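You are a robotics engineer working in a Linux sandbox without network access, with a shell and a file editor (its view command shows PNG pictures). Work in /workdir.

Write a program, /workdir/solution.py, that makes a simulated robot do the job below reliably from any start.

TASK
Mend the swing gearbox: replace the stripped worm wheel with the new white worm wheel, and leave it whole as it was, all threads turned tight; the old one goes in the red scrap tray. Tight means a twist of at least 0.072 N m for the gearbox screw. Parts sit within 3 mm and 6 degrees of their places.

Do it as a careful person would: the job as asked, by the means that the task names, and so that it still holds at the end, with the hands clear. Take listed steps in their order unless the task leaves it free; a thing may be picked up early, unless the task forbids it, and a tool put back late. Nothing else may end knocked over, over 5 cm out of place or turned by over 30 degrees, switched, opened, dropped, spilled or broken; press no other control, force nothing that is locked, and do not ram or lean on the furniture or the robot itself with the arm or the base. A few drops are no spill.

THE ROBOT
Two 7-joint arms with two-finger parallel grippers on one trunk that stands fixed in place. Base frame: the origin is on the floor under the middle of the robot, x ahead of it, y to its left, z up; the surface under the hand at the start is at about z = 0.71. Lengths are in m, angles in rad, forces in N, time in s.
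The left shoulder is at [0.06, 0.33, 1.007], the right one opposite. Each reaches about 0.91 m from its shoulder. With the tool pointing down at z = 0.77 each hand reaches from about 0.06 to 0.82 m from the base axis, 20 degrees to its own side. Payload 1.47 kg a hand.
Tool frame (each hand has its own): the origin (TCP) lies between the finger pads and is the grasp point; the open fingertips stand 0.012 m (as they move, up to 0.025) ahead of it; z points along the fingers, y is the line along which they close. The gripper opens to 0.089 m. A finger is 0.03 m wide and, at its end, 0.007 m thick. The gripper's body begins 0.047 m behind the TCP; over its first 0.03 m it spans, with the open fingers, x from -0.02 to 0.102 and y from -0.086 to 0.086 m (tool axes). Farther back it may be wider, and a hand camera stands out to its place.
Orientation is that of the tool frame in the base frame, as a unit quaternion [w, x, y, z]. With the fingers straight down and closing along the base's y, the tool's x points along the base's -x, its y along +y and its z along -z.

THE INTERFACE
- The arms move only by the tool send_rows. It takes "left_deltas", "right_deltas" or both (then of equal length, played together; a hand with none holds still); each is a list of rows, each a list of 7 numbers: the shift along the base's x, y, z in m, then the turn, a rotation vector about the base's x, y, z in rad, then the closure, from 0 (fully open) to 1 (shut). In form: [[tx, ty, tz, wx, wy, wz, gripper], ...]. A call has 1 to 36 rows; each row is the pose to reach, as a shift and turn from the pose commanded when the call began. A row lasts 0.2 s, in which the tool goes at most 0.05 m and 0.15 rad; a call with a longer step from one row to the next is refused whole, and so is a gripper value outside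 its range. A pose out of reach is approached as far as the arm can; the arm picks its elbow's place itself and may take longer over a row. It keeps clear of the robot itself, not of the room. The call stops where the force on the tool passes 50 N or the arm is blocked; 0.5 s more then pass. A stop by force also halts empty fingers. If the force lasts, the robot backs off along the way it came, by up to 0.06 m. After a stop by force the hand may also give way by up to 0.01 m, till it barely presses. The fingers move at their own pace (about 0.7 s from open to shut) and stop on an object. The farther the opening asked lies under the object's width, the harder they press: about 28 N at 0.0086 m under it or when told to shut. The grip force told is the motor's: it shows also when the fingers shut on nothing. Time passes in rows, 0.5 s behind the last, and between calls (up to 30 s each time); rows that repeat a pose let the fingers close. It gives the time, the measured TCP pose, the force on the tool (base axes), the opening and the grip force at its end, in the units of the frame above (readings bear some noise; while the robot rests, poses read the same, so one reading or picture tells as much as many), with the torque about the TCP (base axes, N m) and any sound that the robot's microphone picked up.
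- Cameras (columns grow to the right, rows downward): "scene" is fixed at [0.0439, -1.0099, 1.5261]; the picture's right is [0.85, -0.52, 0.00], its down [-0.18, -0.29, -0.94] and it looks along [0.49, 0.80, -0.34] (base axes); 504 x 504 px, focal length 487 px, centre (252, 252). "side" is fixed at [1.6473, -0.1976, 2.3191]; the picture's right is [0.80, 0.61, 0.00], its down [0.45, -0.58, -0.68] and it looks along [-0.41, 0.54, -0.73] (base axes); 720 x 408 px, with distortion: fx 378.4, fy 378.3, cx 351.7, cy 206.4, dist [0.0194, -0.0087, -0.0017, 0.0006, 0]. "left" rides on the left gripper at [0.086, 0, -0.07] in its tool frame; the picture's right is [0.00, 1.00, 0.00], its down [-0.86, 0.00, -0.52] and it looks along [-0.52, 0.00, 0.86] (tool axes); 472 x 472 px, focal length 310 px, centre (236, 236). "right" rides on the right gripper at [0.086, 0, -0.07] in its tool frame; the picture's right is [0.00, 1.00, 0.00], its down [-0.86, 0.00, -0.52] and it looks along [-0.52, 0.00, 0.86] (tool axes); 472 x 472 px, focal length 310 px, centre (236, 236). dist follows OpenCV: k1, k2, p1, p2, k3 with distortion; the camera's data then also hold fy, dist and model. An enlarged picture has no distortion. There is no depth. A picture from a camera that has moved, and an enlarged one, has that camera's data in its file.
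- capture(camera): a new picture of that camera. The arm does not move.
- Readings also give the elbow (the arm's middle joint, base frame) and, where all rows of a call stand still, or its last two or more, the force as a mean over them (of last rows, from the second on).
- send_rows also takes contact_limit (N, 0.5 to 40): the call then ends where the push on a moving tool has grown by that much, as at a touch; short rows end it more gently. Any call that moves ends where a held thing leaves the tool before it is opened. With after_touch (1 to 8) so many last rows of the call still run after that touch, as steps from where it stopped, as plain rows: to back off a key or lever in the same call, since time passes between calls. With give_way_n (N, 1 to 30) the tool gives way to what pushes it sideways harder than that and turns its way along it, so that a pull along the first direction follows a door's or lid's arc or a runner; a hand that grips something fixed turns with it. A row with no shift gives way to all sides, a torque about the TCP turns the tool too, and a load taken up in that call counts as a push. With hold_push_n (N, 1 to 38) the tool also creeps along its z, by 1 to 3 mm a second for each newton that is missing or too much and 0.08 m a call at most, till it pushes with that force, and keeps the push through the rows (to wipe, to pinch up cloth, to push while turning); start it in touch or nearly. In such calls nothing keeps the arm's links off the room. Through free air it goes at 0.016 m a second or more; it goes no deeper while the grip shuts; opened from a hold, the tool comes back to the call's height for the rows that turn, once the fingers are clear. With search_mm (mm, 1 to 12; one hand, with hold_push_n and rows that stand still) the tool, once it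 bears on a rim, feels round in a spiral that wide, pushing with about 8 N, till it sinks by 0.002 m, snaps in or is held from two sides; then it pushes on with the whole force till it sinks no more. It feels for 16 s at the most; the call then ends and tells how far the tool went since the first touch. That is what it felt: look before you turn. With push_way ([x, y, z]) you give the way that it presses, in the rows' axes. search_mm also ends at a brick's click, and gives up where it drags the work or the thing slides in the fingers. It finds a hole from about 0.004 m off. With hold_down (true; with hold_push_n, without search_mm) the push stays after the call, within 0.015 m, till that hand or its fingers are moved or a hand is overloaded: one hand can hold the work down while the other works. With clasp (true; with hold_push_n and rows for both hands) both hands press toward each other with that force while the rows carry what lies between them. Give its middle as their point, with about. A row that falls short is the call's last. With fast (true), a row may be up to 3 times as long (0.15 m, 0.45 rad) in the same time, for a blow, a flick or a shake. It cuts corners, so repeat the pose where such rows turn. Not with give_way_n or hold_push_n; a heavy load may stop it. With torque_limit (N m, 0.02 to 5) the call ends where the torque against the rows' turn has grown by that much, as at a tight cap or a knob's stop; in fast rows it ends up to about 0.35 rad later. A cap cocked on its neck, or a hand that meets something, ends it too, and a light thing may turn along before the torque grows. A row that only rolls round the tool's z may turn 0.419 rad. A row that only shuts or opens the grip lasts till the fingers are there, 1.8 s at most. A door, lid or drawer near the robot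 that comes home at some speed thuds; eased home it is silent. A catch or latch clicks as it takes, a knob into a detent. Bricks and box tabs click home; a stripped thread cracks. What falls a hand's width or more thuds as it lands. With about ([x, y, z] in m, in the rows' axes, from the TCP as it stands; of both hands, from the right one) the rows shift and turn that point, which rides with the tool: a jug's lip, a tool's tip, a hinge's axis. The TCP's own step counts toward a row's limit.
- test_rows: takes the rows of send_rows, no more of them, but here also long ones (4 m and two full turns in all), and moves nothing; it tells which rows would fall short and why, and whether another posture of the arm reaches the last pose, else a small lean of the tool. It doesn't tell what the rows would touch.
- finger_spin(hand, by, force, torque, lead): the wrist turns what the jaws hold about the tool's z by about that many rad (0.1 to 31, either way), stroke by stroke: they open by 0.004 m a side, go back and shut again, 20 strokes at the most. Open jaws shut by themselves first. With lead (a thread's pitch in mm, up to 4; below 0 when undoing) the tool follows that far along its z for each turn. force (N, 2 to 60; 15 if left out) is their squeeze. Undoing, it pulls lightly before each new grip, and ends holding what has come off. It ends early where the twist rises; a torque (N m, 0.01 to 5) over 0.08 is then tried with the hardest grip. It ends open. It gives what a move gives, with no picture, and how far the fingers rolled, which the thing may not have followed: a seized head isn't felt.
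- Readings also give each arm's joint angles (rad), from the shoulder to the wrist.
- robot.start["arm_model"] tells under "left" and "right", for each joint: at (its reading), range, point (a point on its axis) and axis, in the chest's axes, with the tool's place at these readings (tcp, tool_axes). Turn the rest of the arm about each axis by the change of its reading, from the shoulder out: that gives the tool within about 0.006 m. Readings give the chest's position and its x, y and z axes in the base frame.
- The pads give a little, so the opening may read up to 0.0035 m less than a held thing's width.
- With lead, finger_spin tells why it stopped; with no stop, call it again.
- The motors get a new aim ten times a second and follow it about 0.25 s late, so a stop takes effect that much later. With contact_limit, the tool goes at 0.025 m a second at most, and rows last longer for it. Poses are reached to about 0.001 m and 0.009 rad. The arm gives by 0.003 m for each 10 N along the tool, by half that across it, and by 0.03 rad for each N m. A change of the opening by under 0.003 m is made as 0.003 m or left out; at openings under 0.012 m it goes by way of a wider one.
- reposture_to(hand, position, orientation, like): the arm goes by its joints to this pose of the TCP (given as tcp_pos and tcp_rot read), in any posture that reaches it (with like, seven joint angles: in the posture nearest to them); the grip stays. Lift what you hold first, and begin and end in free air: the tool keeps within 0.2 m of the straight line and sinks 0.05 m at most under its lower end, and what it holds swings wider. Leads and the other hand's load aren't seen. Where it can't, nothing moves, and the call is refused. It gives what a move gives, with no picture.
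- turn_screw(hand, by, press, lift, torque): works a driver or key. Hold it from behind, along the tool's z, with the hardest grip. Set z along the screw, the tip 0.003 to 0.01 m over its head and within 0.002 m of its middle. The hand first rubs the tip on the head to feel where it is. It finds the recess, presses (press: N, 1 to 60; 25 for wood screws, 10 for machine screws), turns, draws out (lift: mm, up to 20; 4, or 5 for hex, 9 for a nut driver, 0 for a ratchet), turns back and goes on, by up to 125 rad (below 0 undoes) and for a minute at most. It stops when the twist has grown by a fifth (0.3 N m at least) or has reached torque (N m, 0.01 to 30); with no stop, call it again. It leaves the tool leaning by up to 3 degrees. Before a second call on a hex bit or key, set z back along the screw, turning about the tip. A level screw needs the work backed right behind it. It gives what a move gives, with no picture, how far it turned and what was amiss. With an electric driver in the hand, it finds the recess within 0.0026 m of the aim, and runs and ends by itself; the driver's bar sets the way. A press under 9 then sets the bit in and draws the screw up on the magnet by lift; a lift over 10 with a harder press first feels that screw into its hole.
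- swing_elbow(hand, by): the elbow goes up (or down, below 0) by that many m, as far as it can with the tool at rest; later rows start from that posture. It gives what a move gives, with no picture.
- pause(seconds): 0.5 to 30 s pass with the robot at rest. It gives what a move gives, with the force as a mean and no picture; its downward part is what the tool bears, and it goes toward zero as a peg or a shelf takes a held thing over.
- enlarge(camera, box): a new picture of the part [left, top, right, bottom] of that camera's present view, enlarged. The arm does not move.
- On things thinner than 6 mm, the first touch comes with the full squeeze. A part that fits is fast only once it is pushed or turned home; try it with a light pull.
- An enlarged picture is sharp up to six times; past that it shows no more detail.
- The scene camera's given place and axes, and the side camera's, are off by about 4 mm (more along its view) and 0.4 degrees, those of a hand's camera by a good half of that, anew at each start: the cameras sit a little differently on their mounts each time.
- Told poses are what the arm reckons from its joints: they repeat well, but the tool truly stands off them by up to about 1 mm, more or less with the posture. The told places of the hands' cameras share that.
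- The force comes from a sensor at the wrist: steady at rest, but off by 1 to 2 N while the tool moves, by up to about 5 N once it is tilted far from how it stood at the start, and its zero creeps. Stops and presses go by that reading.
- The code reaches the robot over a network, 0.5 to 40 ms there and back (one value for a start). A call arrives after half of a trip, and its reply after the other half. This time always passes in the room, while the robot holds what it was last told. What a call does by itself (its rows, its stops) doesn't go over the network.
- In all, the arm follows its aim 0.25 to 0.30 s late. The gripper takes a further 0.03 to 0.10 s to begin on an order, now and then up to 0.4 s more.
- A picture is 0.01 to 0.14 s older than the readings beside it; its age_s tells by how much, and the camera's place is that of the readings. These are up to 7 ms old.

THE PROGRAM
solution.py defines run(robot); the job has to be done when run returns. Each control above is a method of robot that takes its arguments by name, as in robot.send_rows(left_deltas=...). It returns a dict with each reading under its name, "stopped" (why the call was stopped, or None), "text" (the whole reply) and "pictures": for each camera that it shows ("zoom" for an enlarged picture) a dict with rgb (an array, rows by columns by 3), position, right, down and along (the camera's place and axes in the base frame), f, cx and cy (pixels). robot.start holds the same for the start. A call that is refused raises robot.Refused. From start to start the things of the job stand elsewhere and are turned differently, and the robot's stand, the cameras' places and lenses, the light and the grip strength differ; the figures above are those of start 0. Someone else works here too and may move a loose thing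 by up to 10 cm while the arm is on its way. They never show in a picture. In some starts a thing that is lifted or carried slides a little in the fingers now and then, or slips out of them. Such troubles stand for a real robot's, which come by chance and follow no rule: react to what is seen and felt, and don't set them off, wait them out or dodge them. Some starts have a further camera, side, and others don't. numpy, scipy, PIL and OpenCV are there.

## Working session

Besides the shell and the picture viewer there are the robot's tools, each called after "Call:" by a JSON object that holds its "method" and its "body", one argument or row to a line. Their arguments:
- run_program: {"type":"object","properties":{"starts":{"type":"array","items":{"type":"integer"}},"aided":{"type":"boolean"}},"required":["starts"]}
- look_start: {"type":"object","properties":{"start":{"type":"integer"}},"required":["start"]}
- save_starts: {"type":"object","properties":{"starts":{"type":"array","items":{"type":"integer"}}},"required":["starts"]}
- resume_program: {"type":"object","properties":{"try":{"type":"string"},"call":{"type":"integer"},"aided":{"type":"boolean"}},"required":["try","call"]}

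Start 0 reads:
time_s: 0.0
left_tcp_pos: [0.4577, 0.0687, 1.0314]
left_tcp_rot: [0.0, 0.0, 1.0, 0.0]
left_ft_force: [-0.1, 0.0, 0.0]
left_torque: [0.0, 0.0, 0.01]
left_opening: 0.0889
left_grip_force: 0.1
left_joint angles: [0.508, -0.01, 0.073, 1.868, 0.002, 1.285, -2.56]
left_elbow: [0.1012, 0.3031, 1.3011]
right_tcp_pos: [0.4626, -0.33, 1.0258]
right_tcp_rot: [0.0, 0.0, 1.0, 0.0]
right_ft_force: [0.0, 0.0, 0.0]
right_torque: [0.01, 0.0, 0.0]
right_opening: 0.0889
right_grip_force: 0.2
right_joint angles: [1.183, -0.517, -0.97, 2.117, -0.429, 1.356, -2.765]
right_elbow: [0.055, -0.457, 1.276]
chest position: [0.0001, 0.0001, 1.007]
chest axes: [[1.0, -0.0002, 0.0], [0.0002, 1.0, 0.0], [0.0, 0.0, 1.0]]
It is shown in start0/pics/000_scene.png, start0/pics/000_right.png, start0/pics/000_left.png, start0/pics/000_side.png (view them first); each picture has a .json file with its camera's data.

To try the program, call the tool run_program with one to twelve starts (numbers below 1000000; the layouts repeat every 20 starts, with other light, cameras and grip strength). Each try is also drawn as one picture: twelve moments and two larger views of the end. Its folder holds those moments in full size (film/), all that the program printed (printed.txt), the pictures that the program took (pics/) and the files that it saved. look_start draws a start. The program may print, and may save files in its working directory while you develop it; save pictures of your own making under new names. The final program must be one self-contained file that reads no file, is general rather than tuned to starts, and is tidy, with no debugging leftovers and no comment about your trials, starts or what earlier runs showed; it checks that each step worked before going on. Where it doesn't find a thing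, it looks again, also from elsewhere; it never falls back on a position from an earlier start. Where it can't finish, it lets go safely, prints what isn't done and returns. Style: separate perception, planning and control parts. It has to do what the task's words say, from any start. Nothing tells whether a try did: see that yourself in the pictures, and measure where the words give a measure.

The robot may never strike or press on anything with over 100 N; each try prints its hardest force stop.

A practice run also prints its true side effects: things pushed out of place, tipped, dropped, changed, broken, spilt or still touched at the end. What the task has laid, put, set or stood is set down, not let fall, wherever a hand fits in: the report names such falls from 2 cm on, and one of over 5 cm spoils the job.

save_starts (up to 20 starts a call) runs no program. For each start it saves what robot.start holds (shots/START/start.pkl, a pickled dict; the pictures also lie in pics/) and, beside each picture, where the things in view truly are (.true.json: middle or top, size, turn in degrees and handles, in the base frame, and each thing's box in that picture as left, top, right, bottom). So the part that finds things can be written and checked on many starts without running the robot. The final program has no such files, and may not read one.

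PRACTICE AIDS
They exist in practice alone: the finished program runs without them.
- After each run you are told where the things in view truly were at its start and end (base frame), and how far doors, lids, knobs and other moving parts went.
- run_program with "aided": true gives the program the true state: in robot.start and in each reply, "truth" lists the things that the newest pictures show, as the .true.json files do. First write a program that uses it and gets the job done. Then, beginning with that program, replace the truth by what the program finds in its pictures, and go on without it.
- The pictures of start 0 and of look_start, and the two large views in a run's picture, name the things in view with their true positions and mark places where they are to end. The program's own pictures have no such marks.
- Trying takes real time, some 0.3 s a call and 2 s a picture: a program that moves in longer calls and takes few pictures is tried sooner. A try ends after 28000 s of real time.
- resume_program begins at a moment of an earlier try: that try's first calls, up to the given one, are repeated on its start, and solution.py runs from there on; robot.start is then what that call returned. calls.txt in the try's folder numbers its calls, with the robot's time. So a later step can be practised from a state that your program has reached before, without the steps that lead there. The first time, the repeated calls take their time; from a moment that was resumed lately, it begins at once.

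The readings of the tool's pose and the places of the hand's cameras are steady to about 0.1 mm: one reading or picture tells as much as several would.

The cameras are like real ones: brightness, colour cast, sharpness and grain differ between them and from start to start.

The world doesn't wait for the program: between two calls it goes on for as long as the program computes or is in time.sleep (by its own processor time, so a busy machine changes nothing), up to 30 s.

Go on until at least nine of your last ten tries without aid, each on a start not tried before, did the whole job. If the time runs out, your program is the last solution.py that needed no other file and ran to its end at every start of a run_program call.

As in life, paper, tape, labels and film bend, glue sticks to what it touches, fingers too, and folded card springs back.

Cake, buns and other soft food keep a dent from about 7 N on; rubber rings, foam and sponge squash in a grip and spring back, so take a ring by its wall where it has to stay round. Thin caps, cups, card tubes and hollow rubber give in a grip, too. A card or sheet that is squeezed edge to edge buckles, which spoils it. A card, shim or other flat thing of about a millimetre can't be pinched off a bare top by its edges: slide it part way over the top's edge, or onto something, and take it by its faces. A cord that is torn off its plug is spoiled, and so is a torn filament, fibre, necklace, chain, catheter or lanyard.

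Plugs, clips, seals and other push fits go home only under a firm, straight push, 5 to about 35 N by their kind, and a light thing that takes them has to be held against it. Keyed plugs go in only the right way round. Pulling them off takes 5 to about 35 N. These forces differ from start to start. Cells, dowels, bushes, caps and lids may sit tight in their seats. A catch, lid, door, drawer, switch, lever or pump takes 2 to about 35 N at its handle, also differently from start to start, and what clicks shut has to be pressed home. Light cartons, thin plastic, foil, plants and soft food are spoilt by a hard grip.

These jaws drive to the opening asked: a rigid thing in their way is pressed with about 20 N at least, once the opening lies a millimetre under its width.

```bash
cd /workdir; ls -laR . | head -50; cat start0/pics/*.json; nproc; free -g; python3 -c "import numpy, scipy, cv2, PIL; print(numpy.__version__, scipy.__version__, cv2.__version__, PIL.__version__)"
```

```text
.:
total 16
drwxr-xr-x  4 agent agent 4096 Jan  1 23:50 .
drwxr-xr-x 22 root  root  4096 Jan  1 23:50 ..
drwxr-xr-x  2 agent agent 4096 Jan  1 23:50 pics
drwxr-xr-x  3 agent agent 4096 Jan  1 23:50 start0

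./pics:
total 8
drwxr-xr-x 2 agent agent 4096 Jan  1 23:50 .
drwxr-xr-x 4 agent agent 4096 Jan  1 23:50 ..

./start0:
total 12
drwxr-xr-x 3 agent agent 4096 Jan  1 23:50 .
drwxr-xr-x 4 agent agent 4096 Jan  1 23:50 ..
drwxr-xr-x 2 agent agent 4096 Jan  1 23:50 pics

./start0/pics:
total 1508
drwxr-xr-x 2 agent agent   4096 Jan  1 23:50 .
drwxr-xr-x 3 agent agent   4096 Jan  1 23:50 ..
-rw-r--r-- 1 agent agent    194 Jan  1  1970 000_left.json
-rw-r--r-- 1 agent agent 344216 Jan  1  1970 000_left.png
-rw-r--r-- 1 agent agent    194 Jan  1  1970 000_right.json
-rw-r--r-- 1 agent agent 296304 Jan  1  1970 000_right.png
-rw-r--r-- 1 agent agent    198 Jan  1  1970 000_scene.json
-rw-r--r-- 1 agent agent 406602 Jan  1  1970 000_scene.png
-rw-r--r-- 1 agent agent    277 Jan  1  1970 000_side.json
-rw-r--r-- 1 agent agent 461195 Jan  1  1970 000_side.png
{"position": [0.3705, 0.0693, 1.1012], "right": [0.0001, 1.0, -0.0001], "down": [0.8559, -0.0, 0.5173], "along": [0.5173, -0.0001, -0.8559], "f": 309.5, "cx": 236.0, "cy": 236.0, "age_s": 0.031}{"position": [0.3766, -0.331, 1.0962], "right": [0.0008, 1.0, 0.0006], "down": [0.8558, -0.001, 0.5173], "along": [0.5173, 0.0001, -0.8558], "f": 309.5, "cx": 236.0, "cy": 236.0, "age_s": 0.029}{"position": [0.0439, -1.0099, 1.5261], "right": [0.8547, -0.5192, 0.0], "down": [-0.1787, -0.2941, -0.9389], "along": [0.4875, 0.8024, -0.3442], "f": 487.2, "cx": 252.0, "cy": 252.0, "age_s": 0.06}{"position": [1.6473, -0.1976, 2.3191], "right": [0.7952, 0.6063, 0.0], "down": [0.4455, -0.5843, -0.6783], "along": [-0.4113, 0.5394, -0.7348], "f": 378.4, "cx": 351.7, "cy": 206.4, "fy": 378.3, "dist": [0.0194, -0.0087, -0.0017, 0.0006, 0], "model": "radial", "age_s": 0.055}2
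               total        used        free      shared  buff/cache   available
Mem:               3           0           3           0           0           3
Swap:              0           0           0
2.3.5 1.16.1 4.12.0 12.3.0
```

View /workdir/start0/pics/000_scene.png

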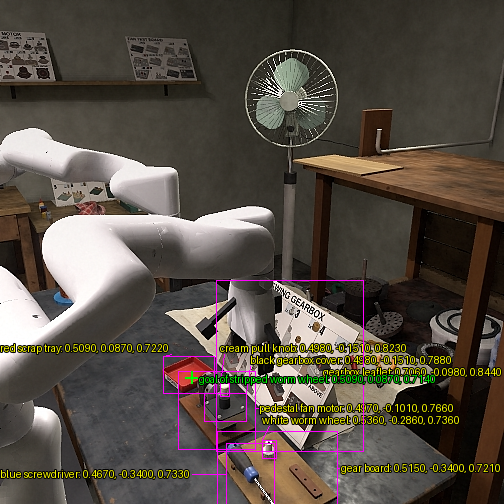

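View /workdir/start0/pics/000_right.png

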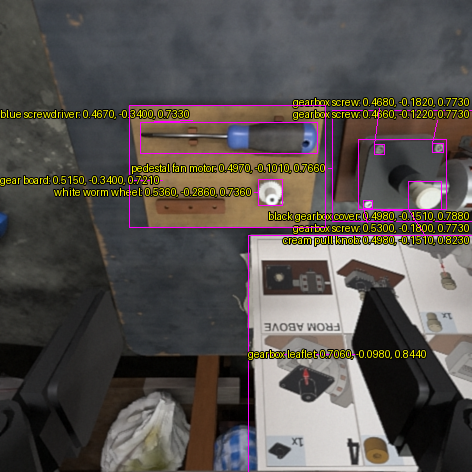

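View /workdir/start0/pics/000_left.png

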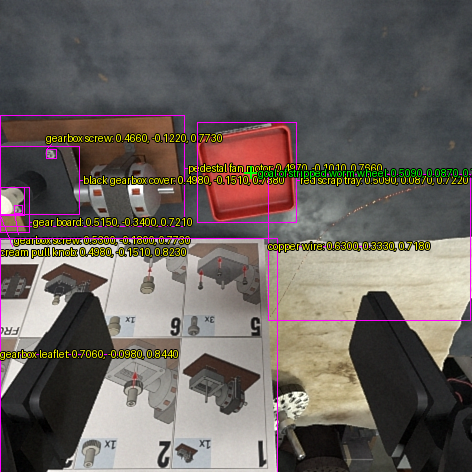

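View /workdir/start0/pics/000_side.png

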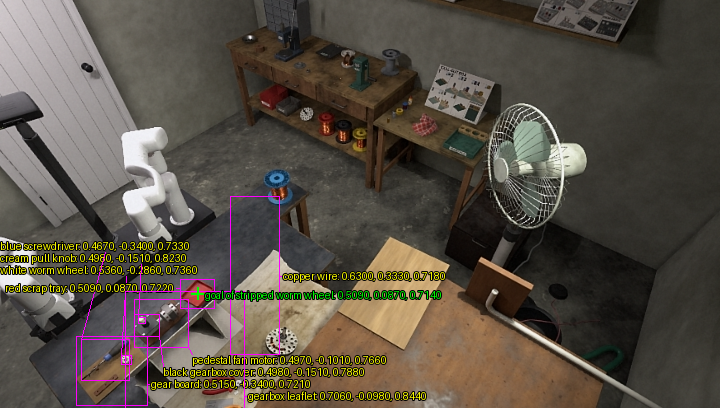

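Call:
{"method": "save_starts", "body": {
  "starts": [0,1,2,3,4,5,6,7,8,9,10,11,12,13,14,15,16,17,18,19]
}}

```text
shots/0: start.pkl, pics/000_scene.true.json, pics/000_right.true.json, pics/000_left.true.json, pics/000_side.true.json
shots/1: start.pkl, pics/000_scene.true.json, pics/000_right.true.json, pics/000_left.true.json, pics/000_side.true.json
shots/2: start.pkl, pics/000_scene.true.json, pics/000_right.true.json, pics/000_left.true.json, pics/000_side.true.json
shots/3: start.pkl, pics/000_scene.true.json, pics/000_right.true.json, pics/000_left.true.json, pics/000_side.true.json
shots/4: start.pkl, pics/000_scene.true.json, pics/000_right.true.json, pics/000_left.true.json, pics/000_side.true.json
shots/5: start.pkl, pics/000_scene.true.json, pics/000_right.true.json, pics/000_left.true.json, pics/000_side.true.json
shots/6: start.pkl, pics/000_scene.true.json, pics/000_right.true.json, pics/000_left.true.json, pics/000_side.true.json
shots/7: start.pkl, pics/000_scene.true.json, pics/000_right.true.json, pics/000_left.true.json, pics/000_side.true.json
shots/8: start.pkl, pics/000_scene.true.json, pics/000_right.true.json, pics/000_left.true.json, pics/000_side.true.json
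shots/9: start.pkl, pics/000_scene.true.json, pics/000_right.true.json, pics/000_left.true.json, pics/000_side.true.json
shots/10: start.pkl, pics/000_scene.true.json, pics/000_right.true.json, pics/000_left.true.json, pics/000_side.true.json
shots/11: start.pkl, pics/000_scene.true.json, pics/000_right.true.json, pics/000_left.true.json, pics/000_side.true.json
shots/12: start.pkl, pics/000_scene.true.json, pics/000_right.true.json, pics/000_left.true.json, pics/000_side.true.json
shots/13: start.pkl, pics/000_scene.true.json, pics/000_right.true.json, pics/000_left.true.json, pics/000_side.true.json
shots/14: start.pkl, pics/000_scene.true.json, pics/000_right.true.json, pics/000_left.true.json, pics/000_side.true.json
shots/15: start.pkl, pics/000_scene.true.json, pics/000_right.true.json, pics/000_left.true.json, pics/000_side.true.json
shots/16: start.pkl, pics/000_scene.true.json, pics/000_right.true.json, pics/000_left.true.json, pics/000_side.true.json
shots/17: start.pkl, pics/000_scene.true.json, pics/000_right.true.json, pics/000_left.true.json, pics/000_side.true.json
shots/18: start.pkl, pics/000_scene.true.json, pics/000_right.true.json, pics/000_left.true.json, pics/000_side.true.json
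shots/19: start.pkl, pics/000_scene.true.json, pics/000_right.true.json, pics/000_left.true.json, pics/000_side.true.json
```

```bash
cd /workdir; ls -la shots/0 shots/0/pics; cat shots/0/pics/000_right.true.json; echo; cat shots/0/pics/000_scene.true.json; python3 -c "
import pickle
d=pickle.load(open('shots/0/start.pkl','rb'))
for k,v in d.items():
    if k=='pictures':
        for c,p in v.items(): print(c,{a:(b.shape if a=='rgb' else b) for a,b in p.items()})
    else: print(k,repr(v))
"
```

```text
shots/0:
total 2928
drwxr-xr-x  3 agent agent    4096 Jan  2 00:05 .
drwxr-xr-x 22 agent agent    4096 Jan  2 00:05 ..
drwxr-xr-x  2 agent agent    4096 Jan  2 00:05 pics
-rw-r--r--  1 agent agent 2985162 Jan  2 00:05 start.pkl

shots/0/pics:
total 1496
drwxr-xr-x 2 agent agent   4096 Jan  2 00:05 .
drwxr-xr-x 3 agent agent   4096 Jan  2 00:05 ..
-rw-r--r-- 1 agent agent    194 Jan  1  1970 000_left.json
-rw-r--r-- 1 agent agent 342222 Jan  1  1970 000_left.png
-rw-r--r-- 1 agent agent   2193 Jan  1  1970 000_left.true.json
-rw-r--r-- 1 agent agent    194 Jan  1  1970 000_right.json
-rw-r--r-- 1 agent agent 285416 Jan  1  1970 000_right.png
-rw-r--r-- 1 agent agent   2239 Jan  1  1970 000_right.true.json
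-rw-r--r-- 1 agent agent    198 Jan  1  1970 000_scene.json
-rw-r--r-- 1 agent agent 403232 Jan  1  1970 000_scene.png
-rw-r--r-- 1 agent agent   2181 Jan  1  1970 000_scene.true.json
-rw-r--r-- 1 agent agent    277 Jan  1  1970 000_side.json
-rw-r--r-- 1 agent agent 453408 Jan  1  1970 000_side.png
-rw-r--r-- 1 agent agent   2208 Jan  1  1970 000_side.true.json
{"time_s": 0.0, "things": [{"name": "pedestal fan motor", "centre": [0.497, -0.101, 0.766], "size": [0.2, 0.11, 0.112], "yaw": -88.0, "tilt": 0, "foot_top_z": [0.71, 0.822], "box": [332, 110, 472, 221]}, {"name": "white worm wheel", "centre": [0.536, -0.286, 0.736], "size": [0.029, 0.029, 0.036], "yaw": 135.0, "tilt": 0, "foot_top_z": [0.718, 0.754], "box": [258, 179, 282, 205]}, {"name": "black gearbox cover", "centre": [0.498, -0.151, 0.788], "size": [0.078, 0.076, 0.031], "yaw": -88.0, "tilt": 0, "foot_top_z": [0.773, 0.804], "box": [358, 139, 446, 209]}, {"name": "gearbox screw", "centre": [0.466, -0.122, 0.773], "size": [0.009, 0.009, 0.015], "yaw": -88.0, "tilt": 0, "foot_top_z": [0.765, 0.78], "box": [432, 143, 443, 152]}, {"name": "gearbox screw", "centre": [0.468, -0.182, 0.773], "size": [0.009, 0.009, 0.015], "yaw": -88.0, "tilt": 0, "foot_top_z": [0.765, 0.78], "box": [374, 144, 384, 154]}, {"name": "gearbox screw", "centre": [0.53, -0.18, 0.773], "size": [0.009, 0.009, 0.015], "yaw": -88.0, "tilt": 0, "foot_top_z": [0.765, 0.78], "box": [363, 200, 372, 208]}, {"name": "cream pull knob", "centre": [0.498, -0.151, 0.823], "size": [0.022, 0.022, 0.026], "yaw": -88.0, "tilt": 0, "foot_top_z": [0.81, 0.836], "box": [408, 181, 441, 209]}, {"name": "gear scrap", "top": [0.509, 0.087, 0.714], "size": [0.104, 0.104], "yaw": -80.0}, {"name": "blue screwdriver", "centre": [0.467, -0.34, 0.733], "size": [0.204, 0.034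, 0.031], "yaw": -90.0, "tilt": 0, "foot_top_z": [0.718, 0.749], "handles": [[0.467, -0.284, 0.733]], "box": [140, 122, 317, 153]}, {"name": "gear board", "centre": [0.515, -0.34, 0.721], "size": [0.225, 0.16, 0.022], "yaw": -90.0, "tilt": 0, "foot_top_z": [0.71, 0.732], "box": [129, 105, 325, 227]}, {"name": "red scrap tray", "centre": [0.509, 0.087, 0.722], "size": [0.11, 0.11, 0.025], "yaw": -80.0, "tilt": 0, "foot_top_z": [0.71, 0.735]}, {"name": "gearbox leaflet", "centre": [0.706, -0.098, 0.844], "size": [0.42, 0.193, 0.265], "yaw": -90.0, "tilt": 0, "foot_top_z": [0.711, 0.976], "box": [248, 235, 472, 472]}, {"name": "copper wire", "centre": [0.63, 0.333, 0.718], "corners": [[0.967, 0.082, 0.748], [0.35, 0.745, 0.754], [0.35, 0.745, 0.754], [0.923, 0.067, 0.711]], "top_z": 0.778}]}
{"time_s": 0.0, "things": [{"name": "pedestal fan motor", "centre": [0.497, -0.101, 0.766], "size": [0.2, 0.11, 0.112], "yaw": -88.0, "tilt": 0, "foot_top_z": [0.71, 0.822], "box": [178, 371, 255, 449]}, {"name": "white worm wheel", "centre": [0.536, -0.286, 0.736], "size": [0.029, 0.029, 0.036], "yaw": 135.0, "tilt": 0, "foot_top_z": [0.718, 0.754], "box": [262, 440, 276, 458]}, {"name": "black gearbox cover", "centre": [0.498, -0.151, 0.788], "size": [0.078, 0.076, 0.031], "yaw": -88.0, "tilt": 0, "foot_top_z": [0.773, 0.804], "box": [204, 393, 246, 421]}, {"name": "gearbox screw", "centre": [0.466, -0.122, 0.773], "size": [0.009, 0.009, 0.015], "yaw": -88.0, "tilt": 0, "foot_top_z": [0.765, 0.78]}, {"name": "gearbox screw", "centre": [0.468, -0.182, 0.773], "size": [0.009, 0.009, 0.015], "yaw": -88.0, "tilt": 0, "foot_top_z": [0.765, 0.78]}, {"name": "gearbox screw", "centre": [0.53, -0.18, 0.773], "size": [0.009, 0.009, 0.015], "yaw": -88.0, "tilt": 0, "foot_top_z": [0.765, 0.78]},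 {"name": "cream pull knob", "centre": [0.498, -0.151, 0.823], "size": [0.022, 0.022, 0.026], "yaw": -88.0, "tilt": 0, "foot_top_z": [0.81, 0.836], "box": [220, 383, 229, 396]}, {"name": "gear scrap", "top": [0.509, 0.087, 0.714], "size": [0.104, 0.104], "yaw": -80.0}, {"name": "blue screwdriver", "centre": [0.467, -0.34, 0.733], "size": [0.204, 0.034, 0.031], "yaw": -90.0, "tilt": 0, "foot_top_z": [0.718, 0.749], "handles": [[0.467, -0.284, 0.733]], "box": [226, 443, 274, 504]}, {"name": "gear board", "centre": [0.515, -0.34, 0.721], "size": [0.225, 0.16, 0.022], "yaw": -90.0, "tilt": 0, "foot_top_z": [0.71, 0.732], "box": [217, 431, 337, 504]}, {"name": "red scrap tray", "centre": [0.509, 0.087, 0.722], "size": [0.11, 0.11, 0.025], "yaw": -80.0, "tilt": 0, "foot_top_z": [0.71, 0.735], "box": [163, 356, 214, 393]}, {"name": "gearbox leaflet", "centre": [0.706, -0.098, 0.844], "size": [0.42, 0.193, 0.265], "yaw": -90.0, "tilt": 0, "foot_top_z": [0.711, 0.976], "box": [216, 280, 363, 451]}, {"name": "copper wire", "centre": [0.63, 0.333, 0.718], "corners": [[0.967, 0.082, 0.748], [0.35, 0.745, 0.754], [0.35, 0.745, 0.754], [0.923, 0.067, 0.711]], "top_z": 0.778}]}stopped None
text 'time_s: 0.0\nleft_tcp_pos: [0.4577, 0.0687, 1.0314]\nleft_tcp_rot: [0.0, 0.0, 1.0, 0.0]\nleft_ft_force: [-0.1, 0.0, 0.0]\nleft_torque: [0.0, 0.0, 0.01]\nleft_opening: 0.0889\nleft_grip_force: 0.1\nleft_joint angles: [0.508, -0.01, 0.073, 1.868, 0.002, 1.285, -2.56]\nleft_elbow: [0.1012, 0.3031, 1.3011]\nright_tcp_pos: [0.4626, -0.33, 1.0258]\nright_tcp_rot: [0.0, 0.0, 1.0, 0.0]\nright_ft_force: [0.0, 0.0, 0.0]\nright_torque: [0.01, 0.0, 0.0]\nright_opening: 0.0889\nright_grip_force: 0.2\nright_joint angles: [1.183, -0.517, -0.97, 2.117, -0.429, 1.356, -2.765]\nright_elbow: [0.055, -0.457, 1.276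]\nchest position: [0.0001, 0.0001, 1.007]\nchest axes: [[1.0, -0.0002, 0.0], [0.0002, 1.0, 0.0], [0.0, 0.0, 1.0]]'
time_s 0.0
left_tcp_pos [0.4577, 0.0687, 1.0314]
left_tcp_rot [0.0, 0.0, 1.0, 0.0]
left_ft_force [-0.1, 0.0, 0.0]
left_torque [0.0, 0.0, 0.01]
left_opening 0.0889
left_grip_force 0.1
left_joint angles [0.508, -0.01, 0.073, 1.868, 0.002, 1.285, -2.56]
left_elbow [0.1012, 0.3031, 1.3011]
right_tcp_pos [0.4626, -0.33, 1.0258]
right_tcp_rot [0.0, 0.0, 1.0, 0.0]
right_ft_force [0.0, 0.0, 0.0]
right_torque [0.01, 0.0, 0.0]
right_opening 0.0889
right_grip_force 0.2
right_joint angles [1.183, -0.517, -0.97, 2.117, -0.429, 1.356, -2.765]
right_elbow [0.055, -0.457, 1.276]
chest position [0.0001, 0.0001, 1.007]
chest axes [[1.0, -0.0002, 0.0], [0.0002, 1.0, 0.0], [0.0, 0.0, 1.0]]
scene {'position': array([ 0.0439, -1.0099,  1.5261]), 'right': array([ 0.8547, -0.5192,  0.    ]), 'down': array([-0.1787, -0.2941, -0.9389]), 'along': array([ 0.4875,  0.8024, -0.3442]), 'f': 487.2, 'cx': 252.0, 'cy': 252.0, 'age_s': 0.06, 'rgb': (504, 504, 3)}
right {'position': array([ 0.3766, -0.331 ,  1.0962]), 'right': array([8.e-04, 1.e+00, 6.e-04]), 'down': array([ 0.8558, -0.001 ,  0.5173]), 'along': array([ 5.173e-01,  1.000e-04, -8.558e-01]), 'f': 309.5, 'cx': 236.0, 'cy': 236.0, 'age_s': 0.029, 'rgb': (472, 472, 3)}
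left {'position': array([0.3705, 0.0693, 1.1012]), 'right': array([ 1.e-04,  1.e+00, -1.e-04]), 'down': array([ 0.8559, -0.    ,  0.5173]), 'along': array([ 5.173e-01, -1.000e-04, -8.559e-01]), 'f': 309.5, 'cx': 236.0, 'cy': 236.0, 'age_s': 0.031, 'rgb': (472, 472, 3)}
side {'position': array([ 1.6473, -0.1976,  2.3191]), 'right': array([0.7952, 0.6063, 0.    ]), 'down': array([ 0.4455, -0.5843, -0.6783]), 'along': array([-0.4113,  0.5394, -0.7348]), 'f': 378.4, 'cx': 351.7, 'cy': 206.4, 'fy': 378.3, 'dist': array([ 0.0194, -0.0087, -0.0017,  0.0006,  0.    ]), 'model': 'radial', 'age_s': 0.055, 'rgb': (408, 720, 3)}
arm_model {'left': {'at': [0.50772, -0.01117, 0.07278, 1.86785, 0.00105, 1.28474, -2.5611], 'range': [[-3.05433, 3.05433], [-2.02458, 2.05949], [-3.05433, 3.05433], [-0.05236, 3.15905], [-3.05433, 3.05433], [-1.65806, 3.10669], [-3.05433, 3.05433]], 'point': [[0.06, 0.33, 0.0], [0.06, 0.33, 0.0], [0.0571, 0.3316, 0.293], [0.101, 0.3028, 0.2936], [0.3941, 0.1106, 0.2713], [0.3941, 0.1106, 0.2713], [0.4576, 0.0689, 0.1743]], 'axis': [[0.0, 0.0, -1.0], [0.4862, 0.8739, 0.0], [0.0098, -0.0054, -0.9999], [0.5485, 0.8362, 0.0008], [-0.8024, 0.526, 0.2821], [0.5482, 0.8363, -0.0002], [0.0001, 0.0002, 1.0]], 'slides': [False, False, False, False, False, False, False], 'tcp': [0.4576, 0.0689, 0.0245], 'tool_axes': [[-1.0, -0.0002, 0.0001], [-0.0002, 1.0, -0.0002], [-0.0001, -0.0002, -1.0]]}, 'right': {'at': [1.18281, -0.51732, -0.96988, 2.11656, -0.43022, 1.35682, -2.76425], 'range': [[-3.05433, 3.05433], [-2.02458, 2.05949], [-3.05433, 3.05433], [-0.05236, 3.15905], [-3.05433, 3.05433], [-1.65806, 3.10669], [-3.05433, 3.05433]], 'point': [[0.06, -0.33, 0.0], [0.06, -0.33, 0.0], [0.0052, -0.4641, 0.2547], [0.055, -0.4566, 0.2693], [0.392, -0.358, 0.2655], [0.392, -0.358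, 0.2655], [0.4627, -0.33, 0.1685]], 'axis': [[0.0, 0.0, 1.0], [-0.9257, 0.3783, 0.0], [-0.1871, -0.4578, 0.8692], [-0.2522, 0.8775, 0.4079], [0.9086, 0.3597, -0.2121], [-0.368, 0.9298, 0.0004], [0.0, 0.0004, -1.0]], 'slides': [False, False, False, False, False, False, False], 'tcp': [0.4627, -0.3299, 0.0187], 'tool_axes': [[-1.0, 0.0004, 0.0], [0.0004, 1.0, 0.0004], [0.0, 0.0004, -1.0]]}}
```

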